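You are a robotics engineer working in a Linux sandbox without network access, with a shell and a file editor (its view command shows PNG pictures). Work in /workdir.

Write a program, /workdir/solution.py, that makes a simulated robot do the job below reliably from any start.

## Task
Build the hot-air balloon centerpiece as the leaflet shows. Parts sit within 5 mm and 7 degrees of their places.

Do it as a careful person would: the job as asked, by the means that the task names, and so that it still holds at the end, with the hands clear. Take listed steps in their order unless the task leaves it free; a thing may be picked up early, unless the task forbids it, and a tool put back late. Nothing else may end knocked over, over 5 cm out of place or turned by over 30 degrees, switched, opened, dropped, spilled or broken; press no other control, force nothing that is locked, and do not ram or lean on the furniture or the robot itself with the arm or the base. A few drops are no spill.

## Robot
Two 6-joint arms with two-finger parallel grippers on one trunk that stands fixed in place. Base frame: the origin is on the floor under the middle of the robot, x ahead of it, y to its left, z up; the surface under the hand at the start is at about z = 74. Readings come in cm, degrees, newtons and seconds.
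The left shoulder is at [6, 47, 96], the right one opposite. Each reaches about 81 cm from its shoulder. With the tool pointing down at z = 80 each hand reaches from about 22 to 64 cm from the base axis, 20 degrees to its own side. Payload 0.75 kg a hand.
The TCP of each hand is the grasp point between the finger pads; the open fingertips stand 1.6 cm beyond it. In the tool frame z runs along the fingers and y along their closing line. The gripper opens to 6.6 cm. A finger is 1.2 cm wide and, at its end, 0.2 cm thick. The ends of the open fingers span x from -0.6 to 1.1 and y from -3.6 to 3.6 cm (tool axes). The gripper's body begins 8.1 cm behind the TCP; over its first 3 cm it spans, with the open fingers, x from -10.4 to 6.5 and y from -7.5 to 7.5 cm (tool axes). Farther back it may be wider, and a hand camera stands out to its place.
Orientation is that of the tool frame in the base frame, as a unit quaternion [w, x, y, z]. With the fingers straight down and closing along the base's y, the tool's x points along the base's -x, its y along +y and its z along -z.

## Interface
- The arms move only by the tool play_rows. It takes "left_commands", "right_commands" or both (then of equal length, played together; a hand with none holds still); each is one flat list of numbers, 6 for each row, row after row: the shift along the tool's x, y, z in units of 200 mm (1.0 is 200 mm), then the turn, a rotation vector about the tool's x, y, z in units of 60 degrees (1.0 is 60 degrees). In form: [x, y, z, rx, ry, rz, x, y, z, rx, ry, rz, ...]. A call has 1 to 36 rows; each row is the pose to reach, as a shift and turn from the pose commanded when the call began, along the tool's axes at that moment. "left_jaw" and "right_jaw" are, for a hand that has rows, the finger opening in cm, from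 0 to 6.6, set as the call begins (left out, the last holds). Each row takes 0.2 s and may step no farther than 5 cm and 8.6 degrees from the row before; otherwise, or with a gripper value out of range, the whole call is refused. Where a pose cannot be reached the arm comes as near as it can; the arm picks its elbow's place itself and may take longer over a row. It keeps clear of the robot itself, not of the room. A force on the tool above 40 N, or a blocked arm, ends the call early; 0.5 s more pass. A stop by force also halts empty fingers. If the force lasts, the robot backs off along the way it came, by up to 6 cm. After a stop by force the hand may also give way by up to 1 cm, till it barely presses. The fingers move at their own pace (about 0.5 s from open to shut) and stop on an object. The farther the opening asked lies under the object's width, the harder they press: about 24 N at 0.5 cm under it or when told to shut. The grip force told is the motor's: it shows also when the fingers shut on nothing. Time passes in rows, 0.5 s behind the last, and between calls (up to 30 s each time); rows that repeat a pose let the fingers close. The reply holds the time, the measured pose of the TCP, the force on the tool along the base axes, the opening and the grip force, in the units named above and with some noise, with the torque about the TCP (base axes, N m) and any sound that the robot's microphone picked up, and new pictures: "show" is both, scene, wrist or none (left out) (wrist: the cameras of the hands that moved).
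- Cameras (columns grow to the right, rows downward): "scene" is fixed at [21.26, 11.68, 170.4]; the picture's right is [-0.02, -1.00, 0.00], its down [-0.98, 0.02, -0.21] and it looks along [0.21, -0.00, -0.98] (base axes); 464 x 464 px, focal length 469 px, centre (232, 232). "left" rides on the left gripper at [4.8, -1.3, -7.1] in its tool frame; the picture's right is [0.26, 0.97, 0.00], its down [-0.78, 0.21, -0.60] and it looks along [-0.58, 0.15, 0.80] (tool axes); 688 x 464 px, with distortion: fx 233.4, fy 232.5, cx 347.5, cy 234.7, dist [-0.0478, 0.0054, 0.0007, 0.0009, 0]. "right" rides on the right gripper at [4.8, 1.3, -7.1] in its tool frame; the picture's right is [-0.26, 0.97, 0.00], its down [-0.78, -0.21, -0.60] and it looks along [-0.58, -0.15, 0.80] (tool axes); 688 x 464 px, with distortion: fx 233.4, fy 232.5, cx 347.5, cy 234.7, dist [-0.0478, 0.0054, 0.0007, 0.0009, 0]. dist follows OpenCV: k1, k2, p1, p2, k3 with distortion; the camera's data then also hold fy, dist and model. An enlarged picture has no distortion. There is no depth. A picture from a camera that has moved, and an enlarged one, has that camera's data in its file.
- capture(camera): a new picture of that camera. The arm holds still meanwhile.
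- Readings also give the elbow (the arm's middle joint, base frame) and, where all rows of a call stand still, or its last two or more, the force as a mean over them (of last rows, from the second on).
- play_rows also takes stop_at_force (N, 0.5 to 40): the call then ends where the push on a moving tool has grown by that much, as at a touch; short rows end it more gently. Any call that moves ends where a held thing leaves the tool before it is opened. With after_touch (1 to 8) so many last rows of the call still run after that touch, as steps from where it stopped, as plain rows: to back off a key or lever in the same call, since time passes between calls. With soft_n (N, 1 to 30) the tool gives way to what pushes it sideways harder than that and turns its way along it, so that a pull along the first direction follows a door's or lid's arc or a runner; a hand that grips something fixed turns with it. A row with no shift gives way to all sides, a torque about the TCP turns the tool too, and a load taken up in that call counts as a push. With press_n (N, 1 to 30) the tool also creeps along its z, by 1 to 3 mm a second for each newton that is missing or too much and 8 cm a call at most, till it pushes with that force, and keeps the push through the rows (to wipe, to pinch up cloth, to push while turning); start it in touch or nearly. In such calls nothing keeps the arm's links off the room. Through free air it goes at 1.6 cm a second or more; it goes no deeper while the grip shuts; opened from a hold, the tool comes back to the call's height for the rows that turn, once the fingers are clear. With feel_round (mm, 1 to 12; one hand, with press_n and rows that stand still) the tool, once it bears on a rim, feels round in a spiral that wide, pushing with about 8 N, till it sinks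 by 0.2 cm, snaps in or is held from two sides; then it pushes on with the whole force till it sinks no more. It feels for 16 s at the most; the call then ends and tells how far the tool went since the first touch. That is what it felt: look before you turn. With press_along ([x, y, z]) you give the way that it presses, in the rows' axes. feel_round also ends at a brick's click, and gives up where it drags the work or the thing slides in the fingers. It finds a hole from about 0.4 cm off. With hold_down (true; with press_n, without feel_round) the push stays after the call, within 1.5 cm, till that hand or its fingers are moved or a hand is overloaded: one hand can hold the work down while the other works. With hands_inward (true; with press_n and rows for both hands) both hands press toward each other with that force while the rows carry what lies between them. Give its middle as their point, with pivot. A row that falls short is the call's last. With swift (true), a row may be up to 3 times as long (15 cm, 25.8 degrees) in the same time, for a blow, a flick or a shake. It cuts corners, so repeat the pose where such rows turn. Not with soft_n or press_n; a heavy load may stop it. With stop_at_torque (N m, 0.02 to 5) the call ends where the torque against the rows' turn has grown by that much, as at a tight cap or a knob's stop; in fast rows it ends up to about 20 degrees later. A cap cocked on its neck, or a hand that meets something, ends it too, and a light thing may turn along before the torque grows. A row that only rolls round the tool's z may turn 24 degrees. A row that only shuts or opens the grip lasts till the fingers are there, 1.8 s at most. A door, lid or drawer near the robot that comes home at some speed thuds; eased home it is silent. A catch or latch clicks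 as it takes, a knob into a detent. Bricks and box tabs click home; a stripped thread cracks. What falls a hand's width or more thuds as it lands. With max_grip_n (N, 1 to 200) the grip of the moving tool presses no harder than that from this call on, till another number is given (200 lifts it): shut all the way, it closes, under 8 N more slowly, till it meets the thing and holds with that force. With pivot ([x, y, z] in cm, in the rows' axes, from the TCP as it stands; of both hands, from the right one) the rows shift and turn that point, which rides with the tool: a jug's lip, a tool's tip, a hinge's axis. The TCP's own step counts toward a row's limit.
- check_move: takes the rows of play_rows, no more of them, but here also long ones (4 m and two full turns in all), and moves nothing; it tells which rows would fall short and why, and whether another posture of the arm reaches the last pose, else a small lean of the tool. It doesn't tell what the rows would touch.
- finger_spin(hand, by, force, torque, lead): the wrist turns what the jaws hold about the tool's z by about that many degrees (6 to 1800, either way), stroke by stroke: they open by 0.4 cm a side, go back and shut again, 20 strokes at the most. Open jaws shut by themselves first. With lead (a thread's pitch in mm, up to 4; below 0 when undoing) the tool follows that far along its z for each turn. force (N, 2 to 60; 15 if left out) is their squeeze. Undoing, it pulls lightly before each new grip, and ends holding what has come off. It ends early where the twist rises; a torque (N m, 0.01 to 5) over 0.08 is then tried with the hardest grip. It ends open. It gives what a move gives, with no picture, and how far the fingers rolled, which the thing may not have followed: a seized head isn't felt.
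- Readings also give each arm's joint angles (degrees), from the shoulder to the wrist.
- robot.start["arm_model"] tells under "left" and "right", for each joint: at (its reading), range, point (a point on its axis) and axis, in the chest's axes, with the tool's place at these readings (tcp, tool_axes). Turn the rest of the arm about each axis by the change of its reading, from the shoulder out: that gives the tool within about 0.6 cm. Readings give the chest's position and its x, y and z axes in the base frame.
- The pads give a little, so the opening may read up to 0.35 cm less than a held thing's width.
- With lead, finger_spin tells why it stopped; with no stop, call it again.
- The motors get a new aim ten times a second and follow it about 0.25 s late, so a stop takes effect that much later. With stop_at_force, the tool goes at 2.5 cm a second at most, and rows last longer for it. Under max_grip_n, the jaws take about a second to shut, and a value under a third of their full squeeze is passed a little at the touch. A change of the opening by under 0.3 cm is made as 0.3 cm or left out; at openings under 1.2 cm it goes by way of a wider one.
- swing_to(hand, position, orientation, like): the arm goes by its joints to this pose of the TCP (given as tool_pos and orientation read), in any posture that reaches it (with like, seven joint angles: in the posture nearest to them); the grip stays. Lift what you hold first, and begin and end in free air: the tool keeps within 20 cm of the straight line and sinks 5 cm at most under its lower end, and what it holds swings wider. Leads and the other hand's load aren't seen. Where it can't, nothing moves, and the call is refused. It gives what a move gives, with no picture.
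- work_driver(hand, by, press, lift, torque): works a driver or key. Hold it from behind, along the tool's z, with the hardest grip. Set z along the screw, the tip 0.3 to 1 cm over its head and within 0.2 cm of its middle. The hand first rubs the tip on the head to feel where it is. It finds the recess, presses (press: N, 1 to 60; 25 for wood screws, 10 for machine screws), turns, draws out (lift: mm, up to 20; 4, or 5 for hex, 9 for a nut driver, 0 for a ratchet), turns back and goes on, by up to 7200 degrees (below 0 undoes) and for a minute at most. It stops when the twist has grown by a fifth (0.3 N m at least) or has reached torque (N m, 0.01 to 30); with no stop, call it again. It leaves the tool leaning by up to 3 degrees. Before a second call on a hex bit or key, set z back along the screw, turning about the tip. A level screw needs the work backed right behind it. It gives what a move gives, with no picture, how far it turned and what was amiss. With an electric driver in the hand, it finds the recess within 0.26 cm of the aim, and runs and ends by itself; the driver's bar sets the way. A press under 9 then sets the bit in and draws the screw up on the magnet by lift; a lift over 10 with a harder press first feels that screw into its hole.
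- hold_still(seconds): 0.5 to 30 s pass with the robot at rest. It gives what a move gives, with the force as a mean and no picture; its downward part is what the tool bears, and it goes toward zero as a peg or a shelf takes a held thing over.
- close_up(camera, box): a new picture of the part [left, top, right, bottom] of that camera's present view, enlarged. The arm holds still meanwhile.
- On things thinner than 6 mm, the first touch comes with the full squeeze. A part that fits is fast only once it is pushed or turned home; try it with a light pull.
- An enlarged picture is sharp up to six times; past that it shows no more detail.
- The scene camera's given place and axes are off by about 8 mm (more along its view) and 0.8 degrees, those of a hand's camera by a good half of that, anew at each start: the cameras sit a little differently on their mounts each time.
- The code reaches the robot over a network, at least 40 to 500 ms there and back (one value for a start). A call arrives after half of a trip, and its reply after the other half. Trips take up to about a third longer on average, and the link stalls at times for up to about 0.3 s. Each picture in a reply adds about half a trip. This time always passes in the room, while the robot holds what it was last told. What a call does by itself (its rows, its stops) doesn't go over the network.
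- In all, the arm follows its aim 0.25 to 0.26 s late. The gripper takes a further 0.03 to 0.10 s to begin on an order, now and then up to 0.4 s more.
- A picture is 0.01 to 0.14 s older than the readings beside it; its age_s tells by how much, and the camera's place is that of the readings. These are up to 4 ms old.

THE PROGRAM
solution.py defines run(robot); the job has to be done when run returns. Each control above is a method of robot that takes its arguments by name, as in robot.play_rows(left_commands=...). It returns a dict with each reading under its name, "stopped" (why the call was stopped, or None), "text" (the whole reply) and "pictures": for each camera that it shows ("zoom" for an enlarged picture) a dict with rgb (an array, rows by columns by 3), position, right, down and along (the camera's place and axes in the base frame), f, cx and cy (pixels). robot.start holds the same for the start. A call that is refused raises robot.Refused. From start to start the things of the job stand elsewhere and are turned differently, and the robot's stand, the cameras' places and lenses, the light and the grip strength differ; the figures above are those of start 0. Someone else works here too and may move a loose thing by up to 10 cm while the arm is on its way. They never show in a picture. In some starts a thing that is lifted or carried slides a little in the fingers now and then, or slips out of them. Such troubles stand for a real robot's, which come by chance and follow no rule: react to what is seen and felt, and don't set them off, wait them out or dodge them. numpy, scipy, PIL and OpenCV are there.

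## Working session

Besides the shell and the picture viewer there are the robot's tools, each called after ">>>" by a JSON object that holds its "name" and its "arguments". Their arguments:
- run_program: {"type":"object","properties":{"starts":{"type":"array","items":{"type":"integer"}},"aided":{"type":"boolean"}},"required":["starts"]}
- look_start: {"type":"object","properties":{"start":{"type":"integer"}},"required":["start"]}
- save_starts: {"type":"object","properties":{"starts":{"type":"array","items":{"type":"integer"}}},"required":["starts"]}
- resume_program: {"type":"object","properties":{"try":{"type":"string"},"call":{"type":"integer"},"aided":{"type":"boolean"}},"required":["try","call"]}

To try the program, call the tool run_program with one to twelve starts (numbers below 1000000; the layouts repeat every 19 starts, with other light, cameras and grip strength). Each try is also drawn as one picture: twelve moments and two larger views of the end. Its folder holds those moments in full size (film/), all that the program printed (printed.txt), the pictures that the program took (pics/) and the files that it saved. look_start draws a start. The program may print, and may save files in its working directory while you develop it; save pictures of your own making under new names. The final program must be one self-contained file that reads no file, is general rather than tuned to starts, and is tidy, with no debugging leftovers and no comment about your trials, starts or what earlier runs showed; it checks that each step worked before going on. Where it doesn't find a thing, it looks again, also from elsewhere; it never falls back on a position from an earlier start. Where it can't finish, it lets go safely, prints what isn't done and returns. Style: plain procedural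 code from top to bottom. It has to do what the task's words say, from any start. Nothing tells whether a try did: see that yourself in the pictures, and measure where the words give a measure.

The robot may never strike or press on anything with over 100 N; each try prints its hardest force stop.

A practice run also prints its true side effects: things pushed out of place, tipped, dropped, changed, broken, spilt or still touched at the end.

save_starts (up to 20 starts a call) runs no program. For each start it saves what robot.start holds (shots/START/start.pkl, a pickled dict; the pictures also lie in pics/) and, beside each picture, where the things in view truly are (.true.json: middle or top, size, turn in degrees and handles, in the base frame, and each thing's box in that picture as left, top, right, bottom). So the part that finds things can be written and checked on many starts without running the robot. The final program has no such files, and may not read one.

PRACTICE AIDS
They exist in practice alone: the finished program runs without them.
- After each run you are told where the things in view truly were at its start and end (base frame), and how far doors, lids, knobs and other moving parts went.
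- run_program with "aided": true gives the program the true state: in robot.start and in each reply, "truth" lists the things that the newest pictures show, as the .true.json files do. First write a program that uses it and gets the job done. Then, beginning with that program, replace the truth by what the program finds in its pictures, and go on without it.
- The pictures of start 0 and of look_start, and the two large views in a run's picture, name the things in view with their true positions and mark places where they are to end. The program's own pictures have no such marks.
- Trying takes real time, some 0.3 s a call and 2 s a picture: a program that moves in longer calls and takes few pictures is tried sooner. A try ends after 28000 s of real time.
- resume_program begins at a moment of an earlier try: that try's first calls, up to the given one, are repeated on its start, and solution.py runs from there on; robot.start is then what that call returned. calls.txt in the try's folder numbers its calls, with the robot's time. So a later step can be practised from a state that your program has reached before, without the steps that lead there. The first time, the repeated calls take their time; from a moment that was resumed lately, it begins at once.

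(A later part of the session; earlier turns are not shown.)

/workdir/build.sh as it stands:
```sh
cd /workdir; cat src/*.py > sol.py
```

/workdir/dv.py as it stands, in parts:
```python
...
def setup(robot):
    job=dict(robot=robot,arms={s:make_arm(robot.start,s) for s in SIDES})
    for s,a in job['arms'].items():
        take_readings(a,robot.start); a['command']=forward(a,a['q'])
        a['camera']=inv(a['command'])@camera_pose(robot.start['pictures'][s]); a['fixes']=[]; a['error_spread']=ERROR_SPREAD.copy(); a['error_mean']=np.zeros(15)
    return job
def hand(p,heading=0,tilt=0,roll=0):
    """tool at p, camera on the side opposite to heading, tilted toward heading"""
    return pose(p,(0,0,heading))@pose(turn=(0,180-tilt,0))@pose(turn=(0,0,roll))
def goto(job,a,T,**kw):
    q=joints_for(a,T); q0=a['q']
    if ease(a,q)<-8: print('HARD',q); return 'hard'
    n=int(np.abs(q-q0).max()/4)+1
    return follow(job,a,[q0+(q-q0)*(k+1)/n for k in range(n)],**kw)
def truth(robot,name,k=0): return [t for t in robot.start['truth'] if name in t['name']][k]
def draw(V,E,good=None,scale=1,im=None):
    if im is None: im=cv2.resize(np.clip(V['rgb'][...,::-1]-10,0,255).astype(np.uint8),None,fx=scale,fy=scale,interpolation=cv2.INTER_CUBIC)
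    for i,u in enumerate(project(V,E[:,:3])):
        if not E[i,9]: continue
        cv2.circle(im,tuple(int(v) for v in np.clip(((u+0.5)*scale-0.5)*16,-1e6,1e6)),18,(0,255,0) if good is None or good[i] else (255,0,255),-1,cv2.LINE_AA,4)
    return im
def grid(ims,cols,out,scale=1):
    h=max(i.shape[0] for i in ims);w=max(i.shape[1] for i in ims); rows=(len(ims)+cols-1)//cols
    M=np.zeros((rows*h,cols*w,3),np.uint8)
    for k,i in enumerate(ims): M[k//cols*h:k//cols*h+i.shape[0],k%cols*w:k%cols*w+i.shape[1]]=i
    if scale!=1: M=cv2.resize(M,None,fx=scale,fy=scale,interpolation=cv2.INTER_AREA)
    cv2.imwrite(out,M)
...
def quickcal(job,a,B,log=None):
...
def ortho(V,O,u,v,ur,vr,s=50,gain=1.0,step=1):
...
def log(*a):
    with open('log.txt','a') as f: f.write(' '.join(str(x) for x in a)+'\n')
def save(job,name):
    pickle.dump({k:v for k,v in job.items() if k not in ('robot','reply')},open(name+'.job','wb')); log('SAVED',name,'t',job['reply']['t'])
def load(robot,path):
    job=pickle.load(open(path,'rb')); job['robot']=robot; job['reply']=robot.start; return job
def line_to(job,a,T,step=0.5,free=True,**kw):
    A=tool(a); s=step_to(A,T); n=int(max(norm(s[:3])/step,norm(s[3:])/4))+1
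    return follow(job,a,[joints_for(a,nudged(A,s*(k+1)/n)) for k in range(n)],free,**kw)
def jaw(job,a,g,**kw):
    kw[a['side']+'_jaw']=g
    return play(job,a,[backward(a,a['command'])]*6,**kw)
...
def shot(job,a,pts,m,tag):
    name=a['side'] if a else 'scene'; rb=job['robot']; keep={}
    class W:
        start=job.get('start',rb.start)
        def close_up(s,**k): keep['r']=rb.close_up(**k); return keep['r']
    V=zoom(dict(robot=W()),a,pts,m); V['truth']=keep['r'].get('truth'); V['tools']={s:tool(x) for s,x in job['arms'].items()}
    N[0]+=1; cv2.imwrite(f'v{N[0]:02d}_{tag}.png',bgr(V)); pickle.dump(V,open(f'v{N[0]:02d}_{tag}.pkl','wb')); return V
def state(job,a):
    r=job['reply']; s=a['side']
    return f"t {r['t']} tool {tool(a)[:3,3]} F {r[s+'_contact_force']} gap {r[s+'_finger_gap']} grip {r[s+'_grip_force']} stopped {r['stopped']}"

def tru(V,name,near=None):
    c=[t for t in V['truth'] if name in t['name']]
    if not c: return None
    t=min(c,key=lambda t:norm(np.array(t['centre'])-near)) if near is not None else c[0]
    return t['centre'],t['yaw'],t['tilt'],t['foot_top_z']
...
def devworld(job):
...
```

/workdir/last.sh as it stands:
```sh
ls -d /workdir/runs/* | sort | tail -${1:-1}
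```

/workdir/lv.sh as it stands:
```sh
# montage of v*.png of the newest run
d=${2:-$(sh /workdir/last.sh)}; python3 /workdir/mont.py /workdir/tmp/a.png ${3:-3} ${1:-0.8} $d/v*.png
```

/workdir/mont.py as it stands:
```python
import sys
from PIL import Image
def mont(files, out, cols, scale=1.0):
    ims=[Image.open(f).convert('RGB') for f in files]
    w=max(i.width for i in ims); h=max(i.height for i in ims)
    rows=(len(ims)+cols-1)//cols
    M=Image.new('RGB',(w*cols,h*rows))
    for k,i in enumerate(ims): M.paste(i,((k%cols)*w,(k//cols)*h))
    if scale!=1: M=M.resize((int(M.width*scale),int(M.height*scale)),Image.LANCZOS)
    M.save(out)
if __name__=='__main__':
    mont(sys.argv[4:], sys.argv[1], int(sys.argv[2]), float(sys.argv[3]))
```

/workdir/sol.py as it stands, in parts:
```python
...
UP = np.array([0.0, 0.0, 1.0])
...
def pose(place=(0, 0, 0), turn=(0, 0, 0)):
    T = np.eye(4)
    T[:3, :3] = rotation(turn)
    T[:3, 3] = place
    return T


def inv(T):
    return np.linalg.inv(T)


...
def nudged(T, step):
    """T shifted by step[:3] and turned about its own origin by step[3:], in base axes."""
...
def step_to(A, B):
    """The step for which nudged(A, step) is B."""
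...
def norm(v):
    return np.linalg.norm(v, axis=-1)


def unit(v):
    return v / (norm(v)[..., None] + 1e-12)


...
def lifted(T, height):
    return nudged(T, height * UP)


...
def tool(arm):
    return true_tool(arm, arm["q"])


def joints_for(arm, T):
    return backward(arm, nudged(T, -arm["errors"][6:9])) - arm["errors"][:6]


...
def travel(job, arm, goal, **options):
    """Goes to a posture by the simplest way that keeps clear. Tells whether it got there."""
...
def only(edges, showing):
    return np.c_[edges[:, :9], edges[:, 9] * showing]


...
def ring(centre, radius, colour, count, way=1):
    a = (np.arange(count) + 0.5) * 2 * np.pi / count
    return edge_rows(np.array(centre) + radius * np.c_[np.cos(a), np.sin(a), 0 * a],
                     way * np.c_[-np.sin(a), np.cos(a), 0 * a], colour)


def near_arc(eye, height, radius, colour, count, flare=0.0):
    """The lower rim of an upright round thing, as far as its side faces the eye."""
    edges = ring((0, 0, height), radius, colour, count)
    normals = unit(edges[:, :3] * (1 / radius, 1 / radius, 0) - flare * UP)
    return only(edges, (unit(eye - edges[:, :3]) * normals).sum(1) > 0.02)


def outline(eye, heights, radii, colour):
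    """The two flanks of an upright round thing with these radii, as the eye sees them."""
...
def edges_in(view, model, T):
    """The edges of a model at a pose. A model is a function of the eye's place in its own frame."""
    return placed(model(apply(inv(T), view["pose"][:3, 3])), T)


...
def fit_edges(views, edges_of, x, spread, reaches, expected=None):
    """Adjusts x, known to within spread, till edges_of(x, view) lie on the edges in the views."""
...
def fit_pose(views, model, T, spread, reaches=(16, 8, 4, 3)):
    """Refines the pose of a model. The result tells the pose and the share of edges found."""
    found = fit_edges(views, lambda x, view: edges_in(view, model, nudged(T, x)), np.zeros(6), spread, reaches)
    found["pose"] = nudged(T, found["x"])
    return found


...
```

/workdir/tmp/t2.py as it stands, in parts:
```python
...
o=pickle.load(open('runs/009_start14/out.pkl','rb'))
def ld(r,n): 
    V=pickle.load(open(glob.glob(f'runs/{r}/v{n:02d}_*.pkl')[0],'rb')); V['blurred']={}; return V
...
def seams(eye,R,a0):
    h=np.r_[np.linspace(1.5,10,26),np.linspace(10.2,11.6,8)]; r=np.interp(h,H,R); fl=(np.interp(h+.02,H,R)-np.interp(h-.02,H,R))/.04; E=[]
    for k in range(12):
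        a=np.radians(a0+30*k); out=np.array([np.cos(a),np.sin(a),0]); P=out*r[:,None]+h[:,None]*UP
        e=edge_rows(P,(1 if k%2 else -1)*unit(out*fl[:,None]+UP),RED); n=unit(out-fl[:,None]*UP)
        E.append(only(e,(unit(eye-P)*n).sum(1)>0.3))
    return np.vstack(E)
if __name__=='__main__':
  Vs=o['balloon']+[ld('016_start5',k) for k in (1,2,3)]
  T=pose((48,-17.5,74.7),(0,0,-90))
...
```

View /workdir/tmp/a.png

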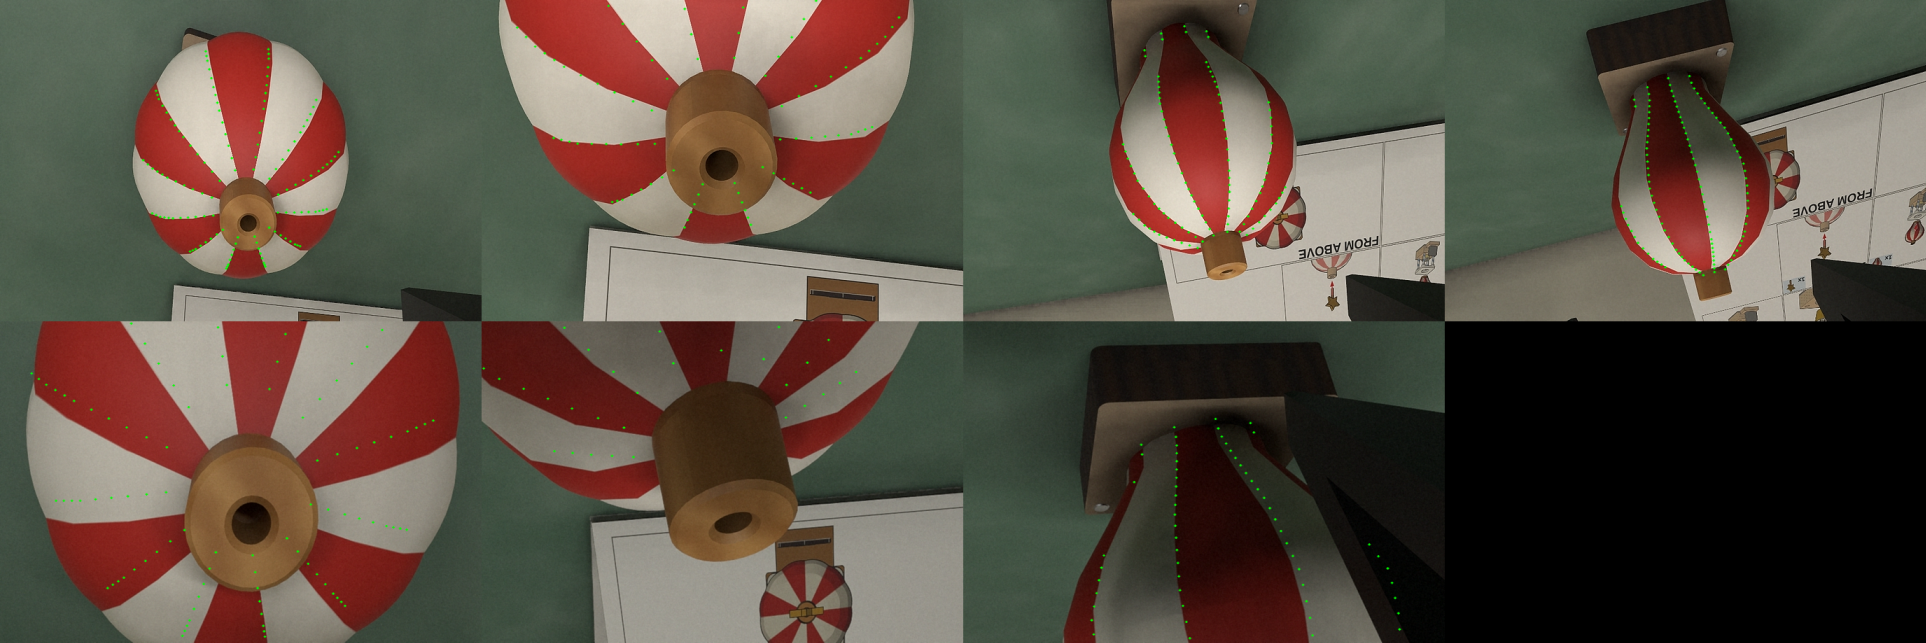

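```bash
cd /workdir; cat > tmp/t3.py <<'E'
import sys; sys.path.insert(0,'/workdir'); sys.path.insert(0,'/workdir/tmp')
from t2 import *
def model(eye,p):
    R=p[:13]; kr,kh,hr,hh,nr,nh,br=p[13:20]
    S=seams(eye,R,30)
    # knob hides seams
    d=unit(eye-S[:,:3]); t=np.linspace(0,4,20); Q=S[:,None,:3]+d[:,None]*t[:,None]
    hid=((norm(Q[...,:2])<1.1)&(Q[...,2]<13.4)&(Q[...,2]>11)).any(1); S=only(S,~hid)
    top=eye[2]>13.5
    K=[only(ring((0,0,hh),hr,DARKER,20,-1),top), only(outline(eye,np.linspace(12.1,12.9,5),kr,ANY),1)]
    e=ring((0,0,kh),kr,ANY,32); K.append(only(e,((e[:,:2]*(eye[:2]-e[:,:2])).sum(1)<0)==top))
    N=np.vstack([outline(eye,np.linspace(.4,1.1,4),nr,ANY),near_arc(eye,0,br,ANY,40)])
    if eye[2]<0:
        e=ring((0,0,nh),nr,ANY,40); N[-40:]=only(ring((0,0,0),br,ANY,40),(e[:,:2]*(eye[:2]-e[:,:2])).sum(1)<-3)
    return np.vstack([S]+K+[N])
Vs=o['balloon']+[ld('016_start5',k) for k in (1,2,3,4,5,6,7)]
T=pose((48,-17.5,74.7),(0,0,-90)); Ts=[T]*7
G=hand((48,-17.5,86.7),35,15)@pose((-0.3,0,-1.55))
Ts+=[V['tools']['right']@inv(G)@T for V in Vs[7:]]
p=np.r_[2.29,2.35,2.9,3.51,4.15,4.52,4.87,4.76,4.48,3.84,3.21,2.15,1.19,0.8,13.1,.25,13.0,1.8,.25,1.65]
def M(k,p):
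    def m(e):
        E=model(e,p)
        if k<7: E[-48:,9]=0
        return E
    return m
for k,V in enumerate(Vs):
    best=None
    for dx in (0,-.4,.4):
      for dy in (0,-.4,.4):
        for dz in ((0,) if k<7 else (0,-6,6)):
          f=fit_pose([V],M(k,p),nudged(Ts[k],[dx,dy,0,0,0,dz]),[.4,.4,.2,1,1,2] if k<7 else [1,1,1,4,4,5],(32,24,16,8,4))
          if best is None or f['share']>best['share']: best=f
    Ts[k]=best['pose']; print(k,best['share'],step_to(T,Ts[k]) if k<7 else step_to(np.eye(4),inv(V['tools']['right'])@Ts[k]))
n=len(Vs); idx={id(V):k for k,V in enumerate(Vs)}
sp=np.r_[[.3]*13,.1,.1,.05,.1,.1,.1,.1,np.tile([.3,.3,.08,.4,.4,1],7),np.tile([1,1,1,3,3,3],4)]
x0=np.r_[p,np.concatenate([step_to(T,Ts[k]) for k in range(7)]),np.zeros(24)]; ex=x0.copy(); ex[20:62]=0
def eo(x,V):
    k=idx[id(V)]; return edges_in(V,M(k,x[:20]),nudged(T if k<7 else Ts[k],x[20+6*k:26+6*k]))
f=fit_edges(Vs,eo,x0,sp,(16,8,8,4,4,3),ex); x=f['x']; print(f['share'],x[:20]); print(x[20:].reshape(-1,6))
off=0; ims=[]
for V in Vs:
    E=eo(x,V); ims.append(draw(V,E,f['good'][off:off+len(E)])); off+=len(E)
grid(ims,4,'tmp/a.png',0.7)
E
time python3 tmp/t3.py
```

```text
0 0.7041420118343196 [ 0.15  0.16  0.12  0.6  -0.67 -0.1 ]
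1 0.34838709677419355 [ 0.07  0.03  0.12  0.12 -0.55 -0.25]
2 0.6129032258064516 [-0.14 -0.02  0.03  0.45  0.05  0.01]
3 0.8251748251748252 [-0.01 -0.03 -0.04  0.67 -0.56 -0.01]
4 0.4691358024691358 [ 0.52  0.4   0.09  0.69 -0.95  0.31]
5 0.0851063829787234 [ 0.26 -0.14 -0.02 -0.08 -0.16 -0.35]
6 0.32061068702290074 [ 0.35  0.04  0.13  0.73 -0.5  -0.15]
7 0.16666666666666666 [  2.97  -0.79  13.33 160.07 -68.65 -16.05]
8 0.7181208053691275 [  3.    -1.07  13.17 154.42 -70.54 -13.22]
9 0.13013698630136986 [  2.22   0.32  13.09 150.03 -84.72 -14.88]
10 0.13924050632911392 [  2.51   0.13  13.24 161.07 -69.23 -18.9 ]
0.5597996242955542 [ 2.22  2.34  2.94  3.53  4.17  4.61  4.85  4.78  4.52  3.93  3.3   2.3   0.44  1.09 13.18  0.32 13.16  1.88  0.25  1.65]
[[ 0.04  0.09  0.02  0.25 -0.04 -0.14]
 [ 0.    0.08  0.    0.34 -0.03 -0.19]
 [-0.04  0.02 -0.09  0.52  0.03 -0.07]
 [ 0.05 -0.03 -0.09  0.56 -0.06 -0.02]
 [ 0.33  0.29  0.04  0.09  0.06  0.27]
 [ 0.28  0.19  0.05 -0.01  0.15 -0.05]
 [ 0.38  0.06  0.06  0.13  0.09  0.44]
 [ 0.01  0.25  0.14 -0.65 -1.17  1.52]
 [ 0.09 -0.24 -0.03  0.63  0.06 -0.43]
 [ 0.07 -0.61  0.16 -0.02  0.    0.12]
 [ 0.05  0.03 -0.01  1.21 -0.12  0.58]]
real	1m10.571s
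user	1m9.823s
sys	0m1.030s
```

View /workdir/tmp/a.png

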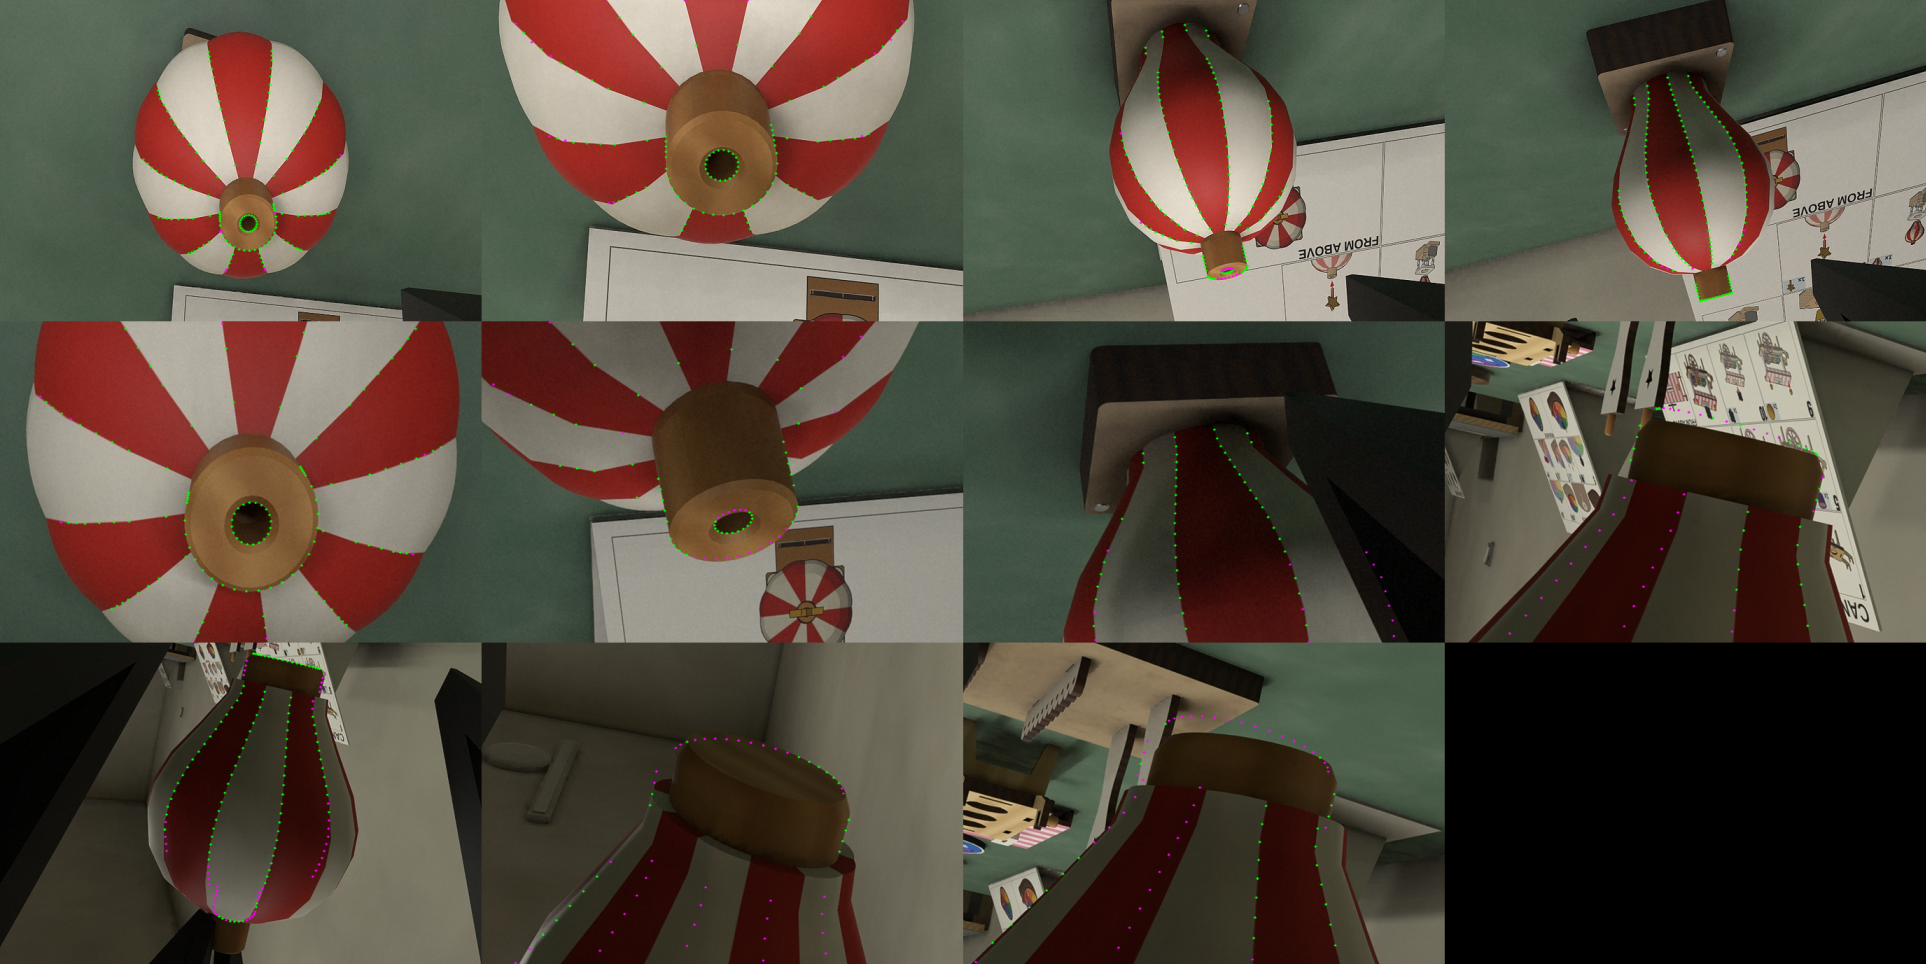

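```bash
cd /workdir; python3 mont.py tmp/a.png 3 0.9 runs/015_start5/v2[0-4]*.png runs/016_start5/v05*.png; grep -n -i "gap" runs/015_start5/log.txt | tail
```

```text
3:t 135.0 tool [52.55 12.86 80.35] F [2.9, -2.0, 0.0] gap 0.3 grip 20.7 stopped None
10:t 186.0 tool [52.64 12.63 81.31] F [2.3, -1.4, 8.8] gap 0.3 grip 20.7 stopped None
14:t 212.3 tool [52.56 19.47 79.46] F [1.5, -0.8, 1.0] gap 0.62 grip 30.1 stopped None
21:t 261.7 tool [52.64 19.16 80.51] F [-1.8, 0.7, 9.8] gap 0.62 grip 31.3 stopped None
25:t 293.6 tool [ 33.19 -21.81  76.11] F [1.7, 0.7, -0.2] gap 2.05 grip 22.8 stopped None
32:t 353.6 tool [ 47.97 -17.46  88.33] F [1.5, 1.4, 1.2] gap 1.31 grip 24.3 stopped None
```

View /workdir/tmp/a.png

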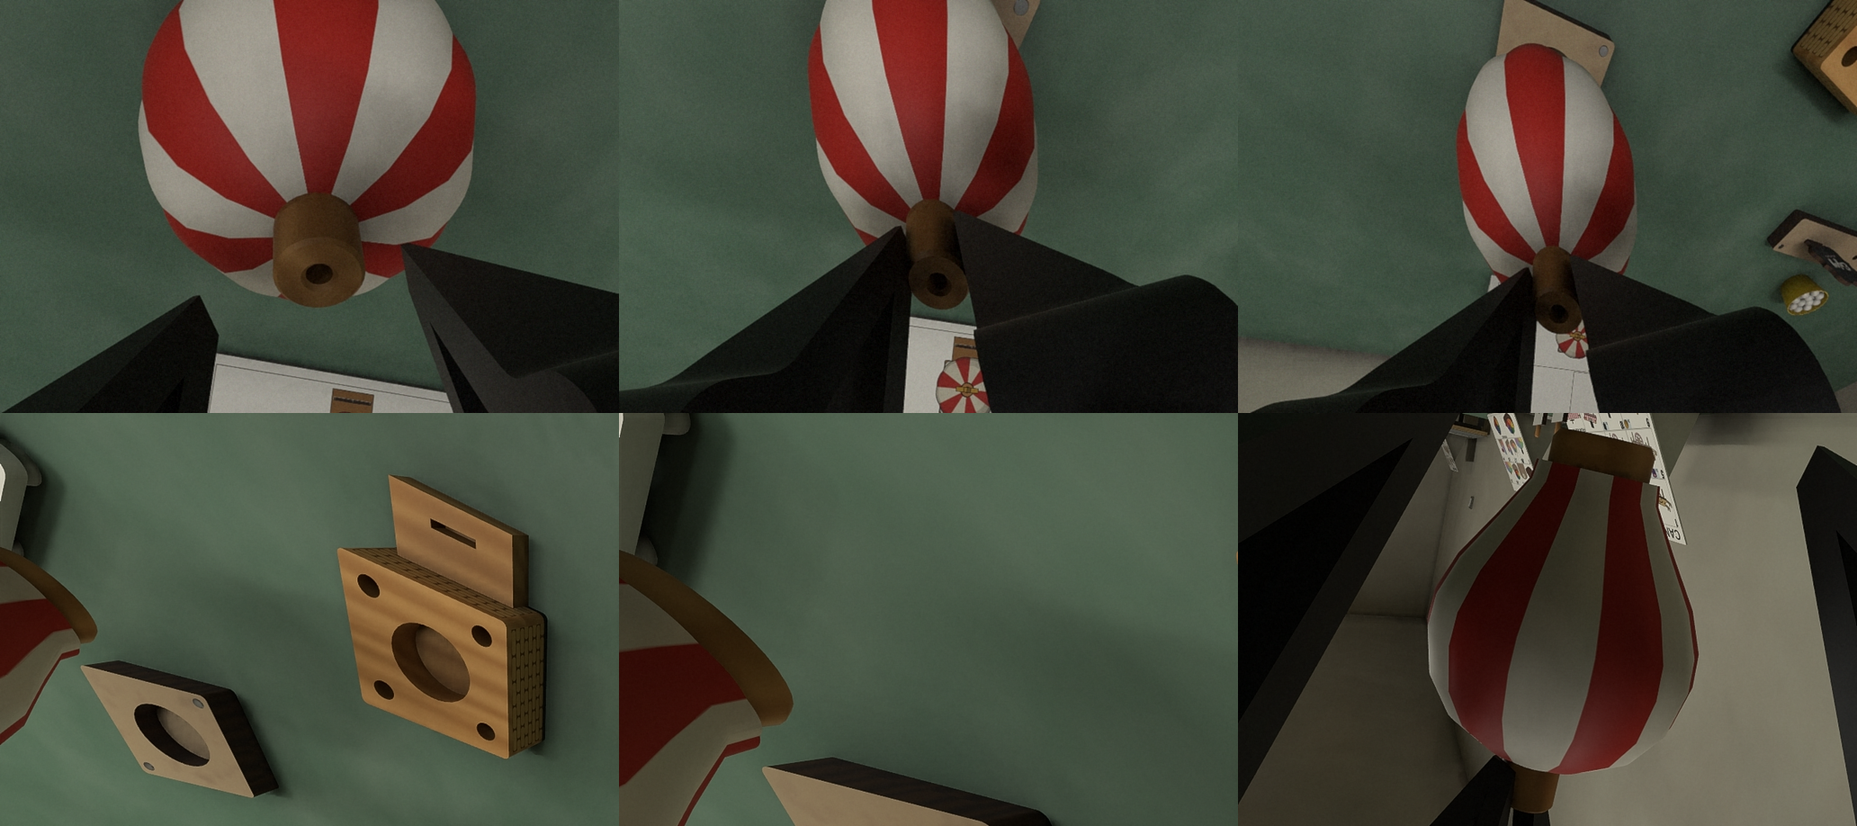

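```bash
cd /workdir; cat > tmp/t4.py <<'E'
import sys; sys.path.insert(0,'/workdir'); sys.path.insert(0,'/workdir/tmp')
from t2 import *
exec(open('tmp/t3.py').read().split("Vs=o[")[0].split("from t2 import *")[1])
p=np.array([2.22,2.34,2.94,3.53,4.17,4.61,4.85,4.78,4.52,3.93,3.3,2.3,0.9,1.09,13.18,0.32,13.16,1.8,0.25,1.65])
T=pose((48,-17.5,74.7),(0,0,-90))
G=hand((48,-17.5,86.7),35,15)@pose((-0.3,0,-1.55))
ims=[]
for run,ks in (('015_start5',(22,)),('016_start5',(5,4,6,7))):
  for k in ks:
    V=ld(run,k); Tl=V['tools']['right']; T0=Tl@inv(G)@T
    def eo(x,V):
        P=nudged(T0,x[:6]); y=P[:3,:3].T@Tl[:3,1]; y[2]=0; y=unit(y); w=np.cross(UP,y)
        S=np.eye(4); S[:3,:3]+=x[6]*np.outer(y,y)+x[7]*np.outer(w,w)
        E=edges_in(V,lambda e:model(e,p),P@S)
        if run[2]=='5': E[-48:,9]=0
        return E
    best=None
    for s in (-.1,-.25,-.4):
      for dx,dy in ((0,0),(.5,0),(-.5,0),(0,.5),(0,-.5)) if k in (22,5) else ((0,0),):
        x0=np.r_[dx,dy,0,0,0,0,s,0] if k in (22,5) else keep
        f=fit_edges([V],eo,x0,[1,1,1,4,4,6,.15,.1],(32,24,16,8,4,3))
        if best is None or f['share']>best['share']: best=f
    if k==5: keep=best['x']
    print(run,k,best['share'],best['x']); ims.append(draw(V,eo(best['x'],V),best['good']))
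grid(ims,3,'tmp/a.png',0.8)
E
time python3 tmp/t4.py
```

```text
015_start5 22 0.7851851851851852 [ 0.02  0.12  0.3   0.51 -0.1   6.46 -0.36 -0.07]
016_start5 5 0.8364779874213837 [ 0.73  0.37  0.27  0.46 -1.13  0.77 -0.3   0.02]
016_start5 4 0.267515923566879 [ 0.57  0.9   0.25  4.09  0.08  2.3  -0.31  0.04]
016_start5 6 0.3037974683544304 [ 0.63  0.54  0.29  0.39 -0.56 -0.18 -0.29  0.04]
016_start5 7 0.3271604938271605 [ 0.69  0.47  0.04  3.58 -0.31  1.95 -0.34  0.05]
real	0m14.128s
user	0m13.686s
sys	0m0.462s
```

View /workdir/tmp/a.png

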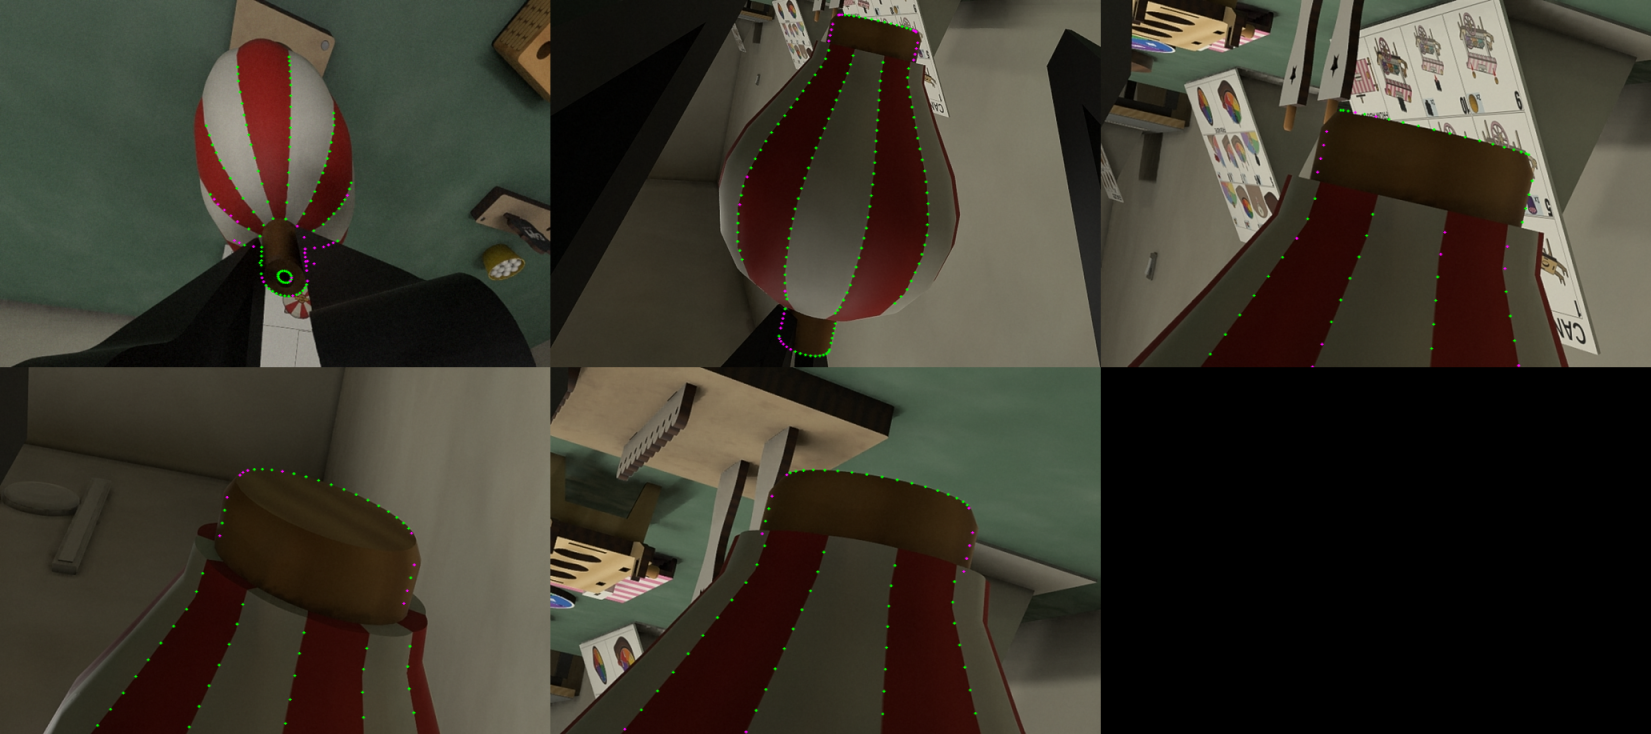

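```bash
cd /workdir; cat > solution.py <<'E'
import sys; sys.path.insert(0,'/workdir')
from dv import *
def run(robot):
    job=setup(robot); job['start']=robot.start; L,R=job['arms']['left'],job['arms']['right']; log(L['limits'])
    t=truth(robot,'basket'); B=job['B']=pose(t['centre'],(0,0,t['yaw']))@pose((0,1.85,2))
    goto(job,L,hand((30,38,106))); quickcal(job,R,B); goto(job,R,hand((34,-10,100),30)); goto(job,R,hand((30,-30,104))); quickcal(job,L,B); goto(job,L,hand((34,15,100),-30))
    devworld(job); th=job['things']; save(job,'cal')
    def settle(a,T):
        line_to(job,a,T); line_to(job,a,T); log('  err',step_to(T,tool(a)))
    def go(a,T,**k): log('travel',travel(job,a,joints_for(a,T),**k))
    def grab(a,name,f):
        jaw(job,a,0,max_grip_n=f); jaw(job,a,0,max_grip_n=f); log(f,state(job,a))
    def hold(a,name): a['load']=th[name]; a['grip']=inv(tool(a))@th[name]['pose']
    G=hand((48,-17.5,86.5),35,15)@pose((-0.3,0,-1.55))
    go(R,G@pose((0,0,-5)),right_jaw=4.0); settle(R,G@pose((0,0,-3))); settle(R,G); shot(job,R,[(48,-17.5,85)],6,'open')
    for f in (3,6):
        grab(R,'balloon',f); shot(job,R,[(48,-17.5,85)],6,f'g{f}')
    hold(R,'balloon'); G0=tool(R); line_to(job,R,lifted(G0,5),free=False); V=shot(job,R,[(48,-17.5,90)],6,'up'); log(state(job,R),tru(V,'paper'))
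    line_to(job,R,lifted(G0,5)@pose(turn=(0,20,0)),free=False); V=shot(job,R,[(48,-17.5,90)],6,'tilt'); log(state(job,R),tru(V,'paper'))
    settle(R,lifted(G0,3)); settle(R,lifted(G0,1.6)); line_to(job,R,G0,0.2,free=False); V=shot(job,R,[(48,-17.5,85)],6,'down'); log(state(job,R),tru(V,'paper'))
    grab(R,'balloon',12);  shot(job,R,[(48,-17.5,85)],6,'g12')
    jaw(job,R,4.0); R['load']=None; line_to(job,R,G0@pose((0,0,-5))); V=shot(job,R,[(48,-17.5,86)],5,'back'); log(tru(V,'paper')); go(R,hand((30,-30,104)))
    c=th['cup']['pose'][:3,3]; G=hand(c+[0,0,2.3],-55,0)@pose((-0.3,0,-1.55))
    go(L,lifted(G,6),left_jaw=6.6); settle(L,lifted(G,3)); settle(L,G); shot(job,L,[c+[0,0,2]],4,'cup')
    for f in (3,6,12):
        grab(L,'cup',f); shot(job,L,[c+[0,0,2]],4,f'cup{f}')
    grab(L,'cup',6); hold(L,'cup'); G0=tool(L); line_to(job,L,lifted(G0,6),free=False); G1=G0.copy(); G1[:3,3]+=B[:3,3]-c; settle(L,lifted(G1,2)); settle(L,lifted(G1,.7)); V=shot(job,L,[B[:3,3]],6,'over'); log(tru(V,'mint'))
    for d in (-1,-1.5,-2): line_to(job,L,lifted(G1,d),0.2,free=False); log(d,state(job,L))
    jaw(job,L,6.0); L['load']=None; line_to(job,L,lifted(G1,4)); V=shot(job,L,[B[:3,3]],6,'in'); log(tru(V,'mint'),tru(V,'basket'),B[:3,3])
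E
sh build.sh
```

```text
(no output)
```

>>> {"name": "run_program", "arguments": {"starts": [14], "aided": true}}

```text
start 14: the program ran to its end; ended at 257 s after 98 calls; force stops 0; side effects: none; picture: runs/017_start14/film.png
truly, at the start (base frame, cm): wooden balloon basket middle [32.9, 2.3, 76.0], turned -140.0 degrees; yellow mint cup middle [32.4, 16.2, 75.7], turned 165.0 degrees; wide blue straw middle [38.9, 26.6, 79.4], turned -90.0 degrees; wide blue straw middle [44.1, 26.6, 79.4], turned -90.0 degrees; wide blue straw middle [38.9, 21.4, 79.4], turned -90.0 degrees; wide blue straw middle [44.1, 21.4, 79.4], turned -90.0 degrees; white balloon collar middle [33.9, -20.9, 74.9], turned 95.0 degrees; striped paper balloon middle [48.0, -17.5, 81.3], turned -90.0 degrees; gold star topper middle [52.5, 19.8, 77.4], turned -90.0 degrees; small chalkboard middle [52.5, 13.2, 77.9], turned -90.0 degrees; leaflet middle [66.5, 2.4, 87.3], turned -84.0 degrees
truly, at the end (base frame, cm): wooden balloon basket middle [32.9, 2.3, 76.0], turned -140.0 degrees; yellow mint cup middle [34.1, 0.9, 77.9], turned 165.0 degrees; wide blue straw middle [38.9, 26.6, 79.4], turned -90.0 degrees; wide blue straw middle [44.1, 26.6, 79.4], turned -90.0 degrees; wide blue straw middle [38.9, 21.4, 79.4], turned -90.0 degrees; wide blue straw middle [44.1, 21.4, 79.4], turned -90.0 degrees; white balloon collar middle [33.9, -20.9, 74.9], turned 95.0 degrees; striped paper balloon middle [47.9, -17.5, 81.3], turned -89.0 degrees; gold star topper middle [52.5, 19.8, 77.4], turned -90.0 degrees; small chalkboard middle [52.5, 13.2, 77.9], turned -90.0 degrees; leaflet middle [66.5, 2.4, 87.3], turned -84.0 degrees; pink cart wheel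 middle [29.5, -49.3, 79.1], turned -90.0 degrees; white scalloped rail middle [35.5, -54.5, 76.5], turned -90.0 degrees; white scalloped rail middle [41.5, -54.5, 76.5], turned -90.0 degrees; pink cart wheel middle [29.5, -59.7, 79.1], turned -90.0 degrees
```

```bash
cd /workdir; cat $(sh last.sh)/log.txt; sh lv.sh 0.6 $(sh last.sh) 5
```

```text
[[-175.  175.]
 [-104.   70.]
 [   2.  178.]
 [-175.  175.]
 [-105.  126.]
 [-175.  175.]]
SAVED cal t 131.7
travel True
  err [-0.06  0.11 -0.08  0.28  0.16 -0.06]
  err [-0.06 -0.02  0.08 -0.04  0.07 -0.02]
3 t 150.5 tool [ 47.98 -17.49  88.2 ] F [0.3, -0.6, 0.5] gap 2.02 grip 1.4 stopped None
6 t 156.3 tool [ 47.94 -17.52  88.2 ] F [1.3, 1.5, 0.7] gap 1.8 grip 4.4 stopped None
t 160.6 tool [ 47.79 -17.46  92.77] F [1.9, 2.2, -1.5] gap 1.77 grip 4.2 stopped None ([47.8, -17.4, 85.9], -90.0, 1, [79.2, 92.5])
t 163.6 tool [ 47.88 -17.59  93.09] F [-1.8, -2.1, -1.2] gap 1.77 grip 4.5 stopped None ([46.0, -18.9, 86.5], -88.0, 19, [78.0, 95.0])
  err [-0.07  0.02 -0.09  0.13  0.28  0.22]
  err [-0.03  0.03  0.03 -0.13 -0.02  0.01]
t 175.9 tool [ 47.91 -17.39  88.34] F [0.3, 0.5, 0.0] gap 1.77 grip 4.2 stopped None ([48.0, -17.4, 81.4], -89.0, 0, [74.8, 88.1])
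12 t 180.7 tool [ 47.85 -17.49  88.29] F [-1.6, -1.7, -0.7] gap 1.55 grip 9.8 stopped None
([47.9, -17.5, 81.3], -89.0, 0, [74.7, 87.9])
travel True
travel True
  err [ 0.   -0.02  0.    0.04 -0.09  0.02]
  err [-0.07  0.09 -0.05  0.22  0.06  0.03]
3 t 210.3 tool [32.52 16.01 77.84] F [-0.2, 0.5, -0.1] gap 4.2 grip 2.6 stopped None
6 t 215.0 tool [32.54 16.   77.86] F [-0.4, -0.1, 0.2] gap 4.17 grip 4.4 stopped None
12 t 219.8 tool [32.54 16.   77.86] F [1.0, -2.2, 0.3] gap 4.15 grip 12.5 stopped None
6 t 224.6 tool [32.53 16.01 77.87] F [0.3, -1.2, 0.3] gap 4.17 grip 5.8 stopped None
  err [ 0.    0.11 -0.36  0.37  0.3  -0.03]
  err [ 0.1  -0.08  0.1  -0.42 -0.28 -0.1 ]
([34.2, 0.9, 80.6], 165.0, 1, [78.9, 82.4])
-1 t 246.4 tool [34.22  0.76 80.8 ] F [-1.4, 2.1, -1.5] gap 4.17 grip 5.4 stopped None
-1.5 t 248.5 tool [34.21  0.71 80.15] F [1.5, -2.1, -0.1] gap 4.17 grip 6.0 stopped None
-2 t 250.3 tool [34.25  0.63 79.93] F [-0.1, 1.2, 1.1] gap 4.17 grip 6.2 stopped None
([34.1, 0.9, 77.9], 165.0, 0, [76.2, 79.6]) ([32.9, 2.3, 76.0], -140.0, 0, [74.0, 78.0]) [34.09  0.88 78.  ]
```

View /workdir/tmp/a.png

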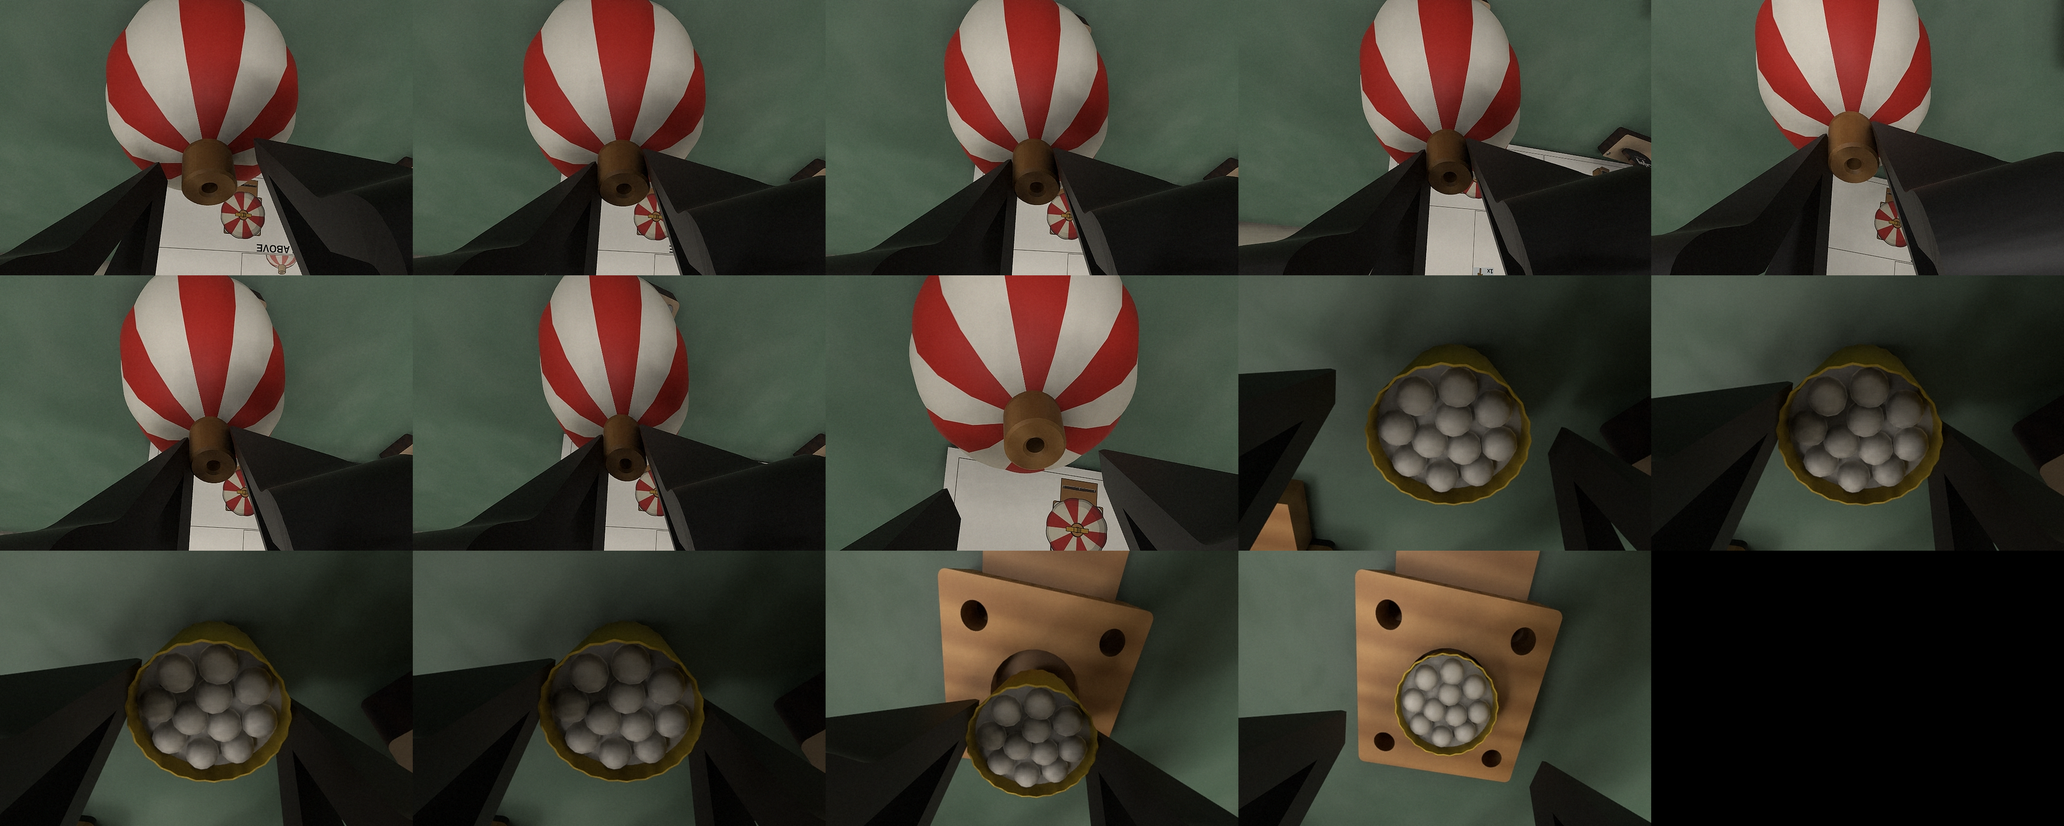

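```bash
cd /workdir; cat > tmp/t5.py <<'E'
import sys; sys.path.insert(0,'/workdir')
from dv import *
import glob
o=pickle.load(open('runs/009_start14/out.pkl','rb'))
def ld(r,n): 
    V=pickle.load(open(glob.glob(f'runs/{r}/v{n:02d}_*.pkl')[0],'rb')); V['blurred']={}; return V
ims=[]
# stands, top-down at a few heights
for z in (76.0,):
    ims.append(ortho(o['straws'][0],(41.5,24,z),(1,0,0),(0,1,0),(-6,6),(-6,6),45,1.5))
    ims.append(ortho(o['straws'][1],(41.5,24,z),(1,0,0),(0,1,0),(-6,6),(-6,6),45,1.5))
    ims.append(ortho(ld('016_start5',8),(48,-17.5,z),(1,0,0),(0,1,0),(-6,6),(-6,6),45,1.5))
    ims.append(ortho(o['signs'][1],(52.5,16.5,z),(0,-1,0),(1,0,0),(-8,8),(-4,4),34,1.5))
    ims.append(ortho(o['signs'][3],(52.5,16.5,z),(0,-1,0),(1,0,0),(-8,8),(-4,4),34,1.5))
    ims.append(ortho(o['signs'][0],(52.5,16.5,z),(0,-1,0),(1,0,0),(-8,8),(-4,4),34,1.5))
grid(ims,3,'tmp/a.png')
ims=[ortho(o['board'][0],(52.3,13.2,74.7),(0,-1,0),UP,(-3.5,3.5),(-.5,7),110,3.0,0.5), ortho(o['star'][0],(52.15,19.8,74.6),(0,-1,0),UP,(-3.5,3.5),(-.5,7),110,1.5,0.5)]
grid(ims,2,'tmp/b.png')
E
python3 tmp/t5.py; python3 mont.py tmp/c.png 4 0.7 runs/015_start5/v0[3-6]*.png runs/015_start5/v1[0-3]*.png
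```

```text
(no output)
```

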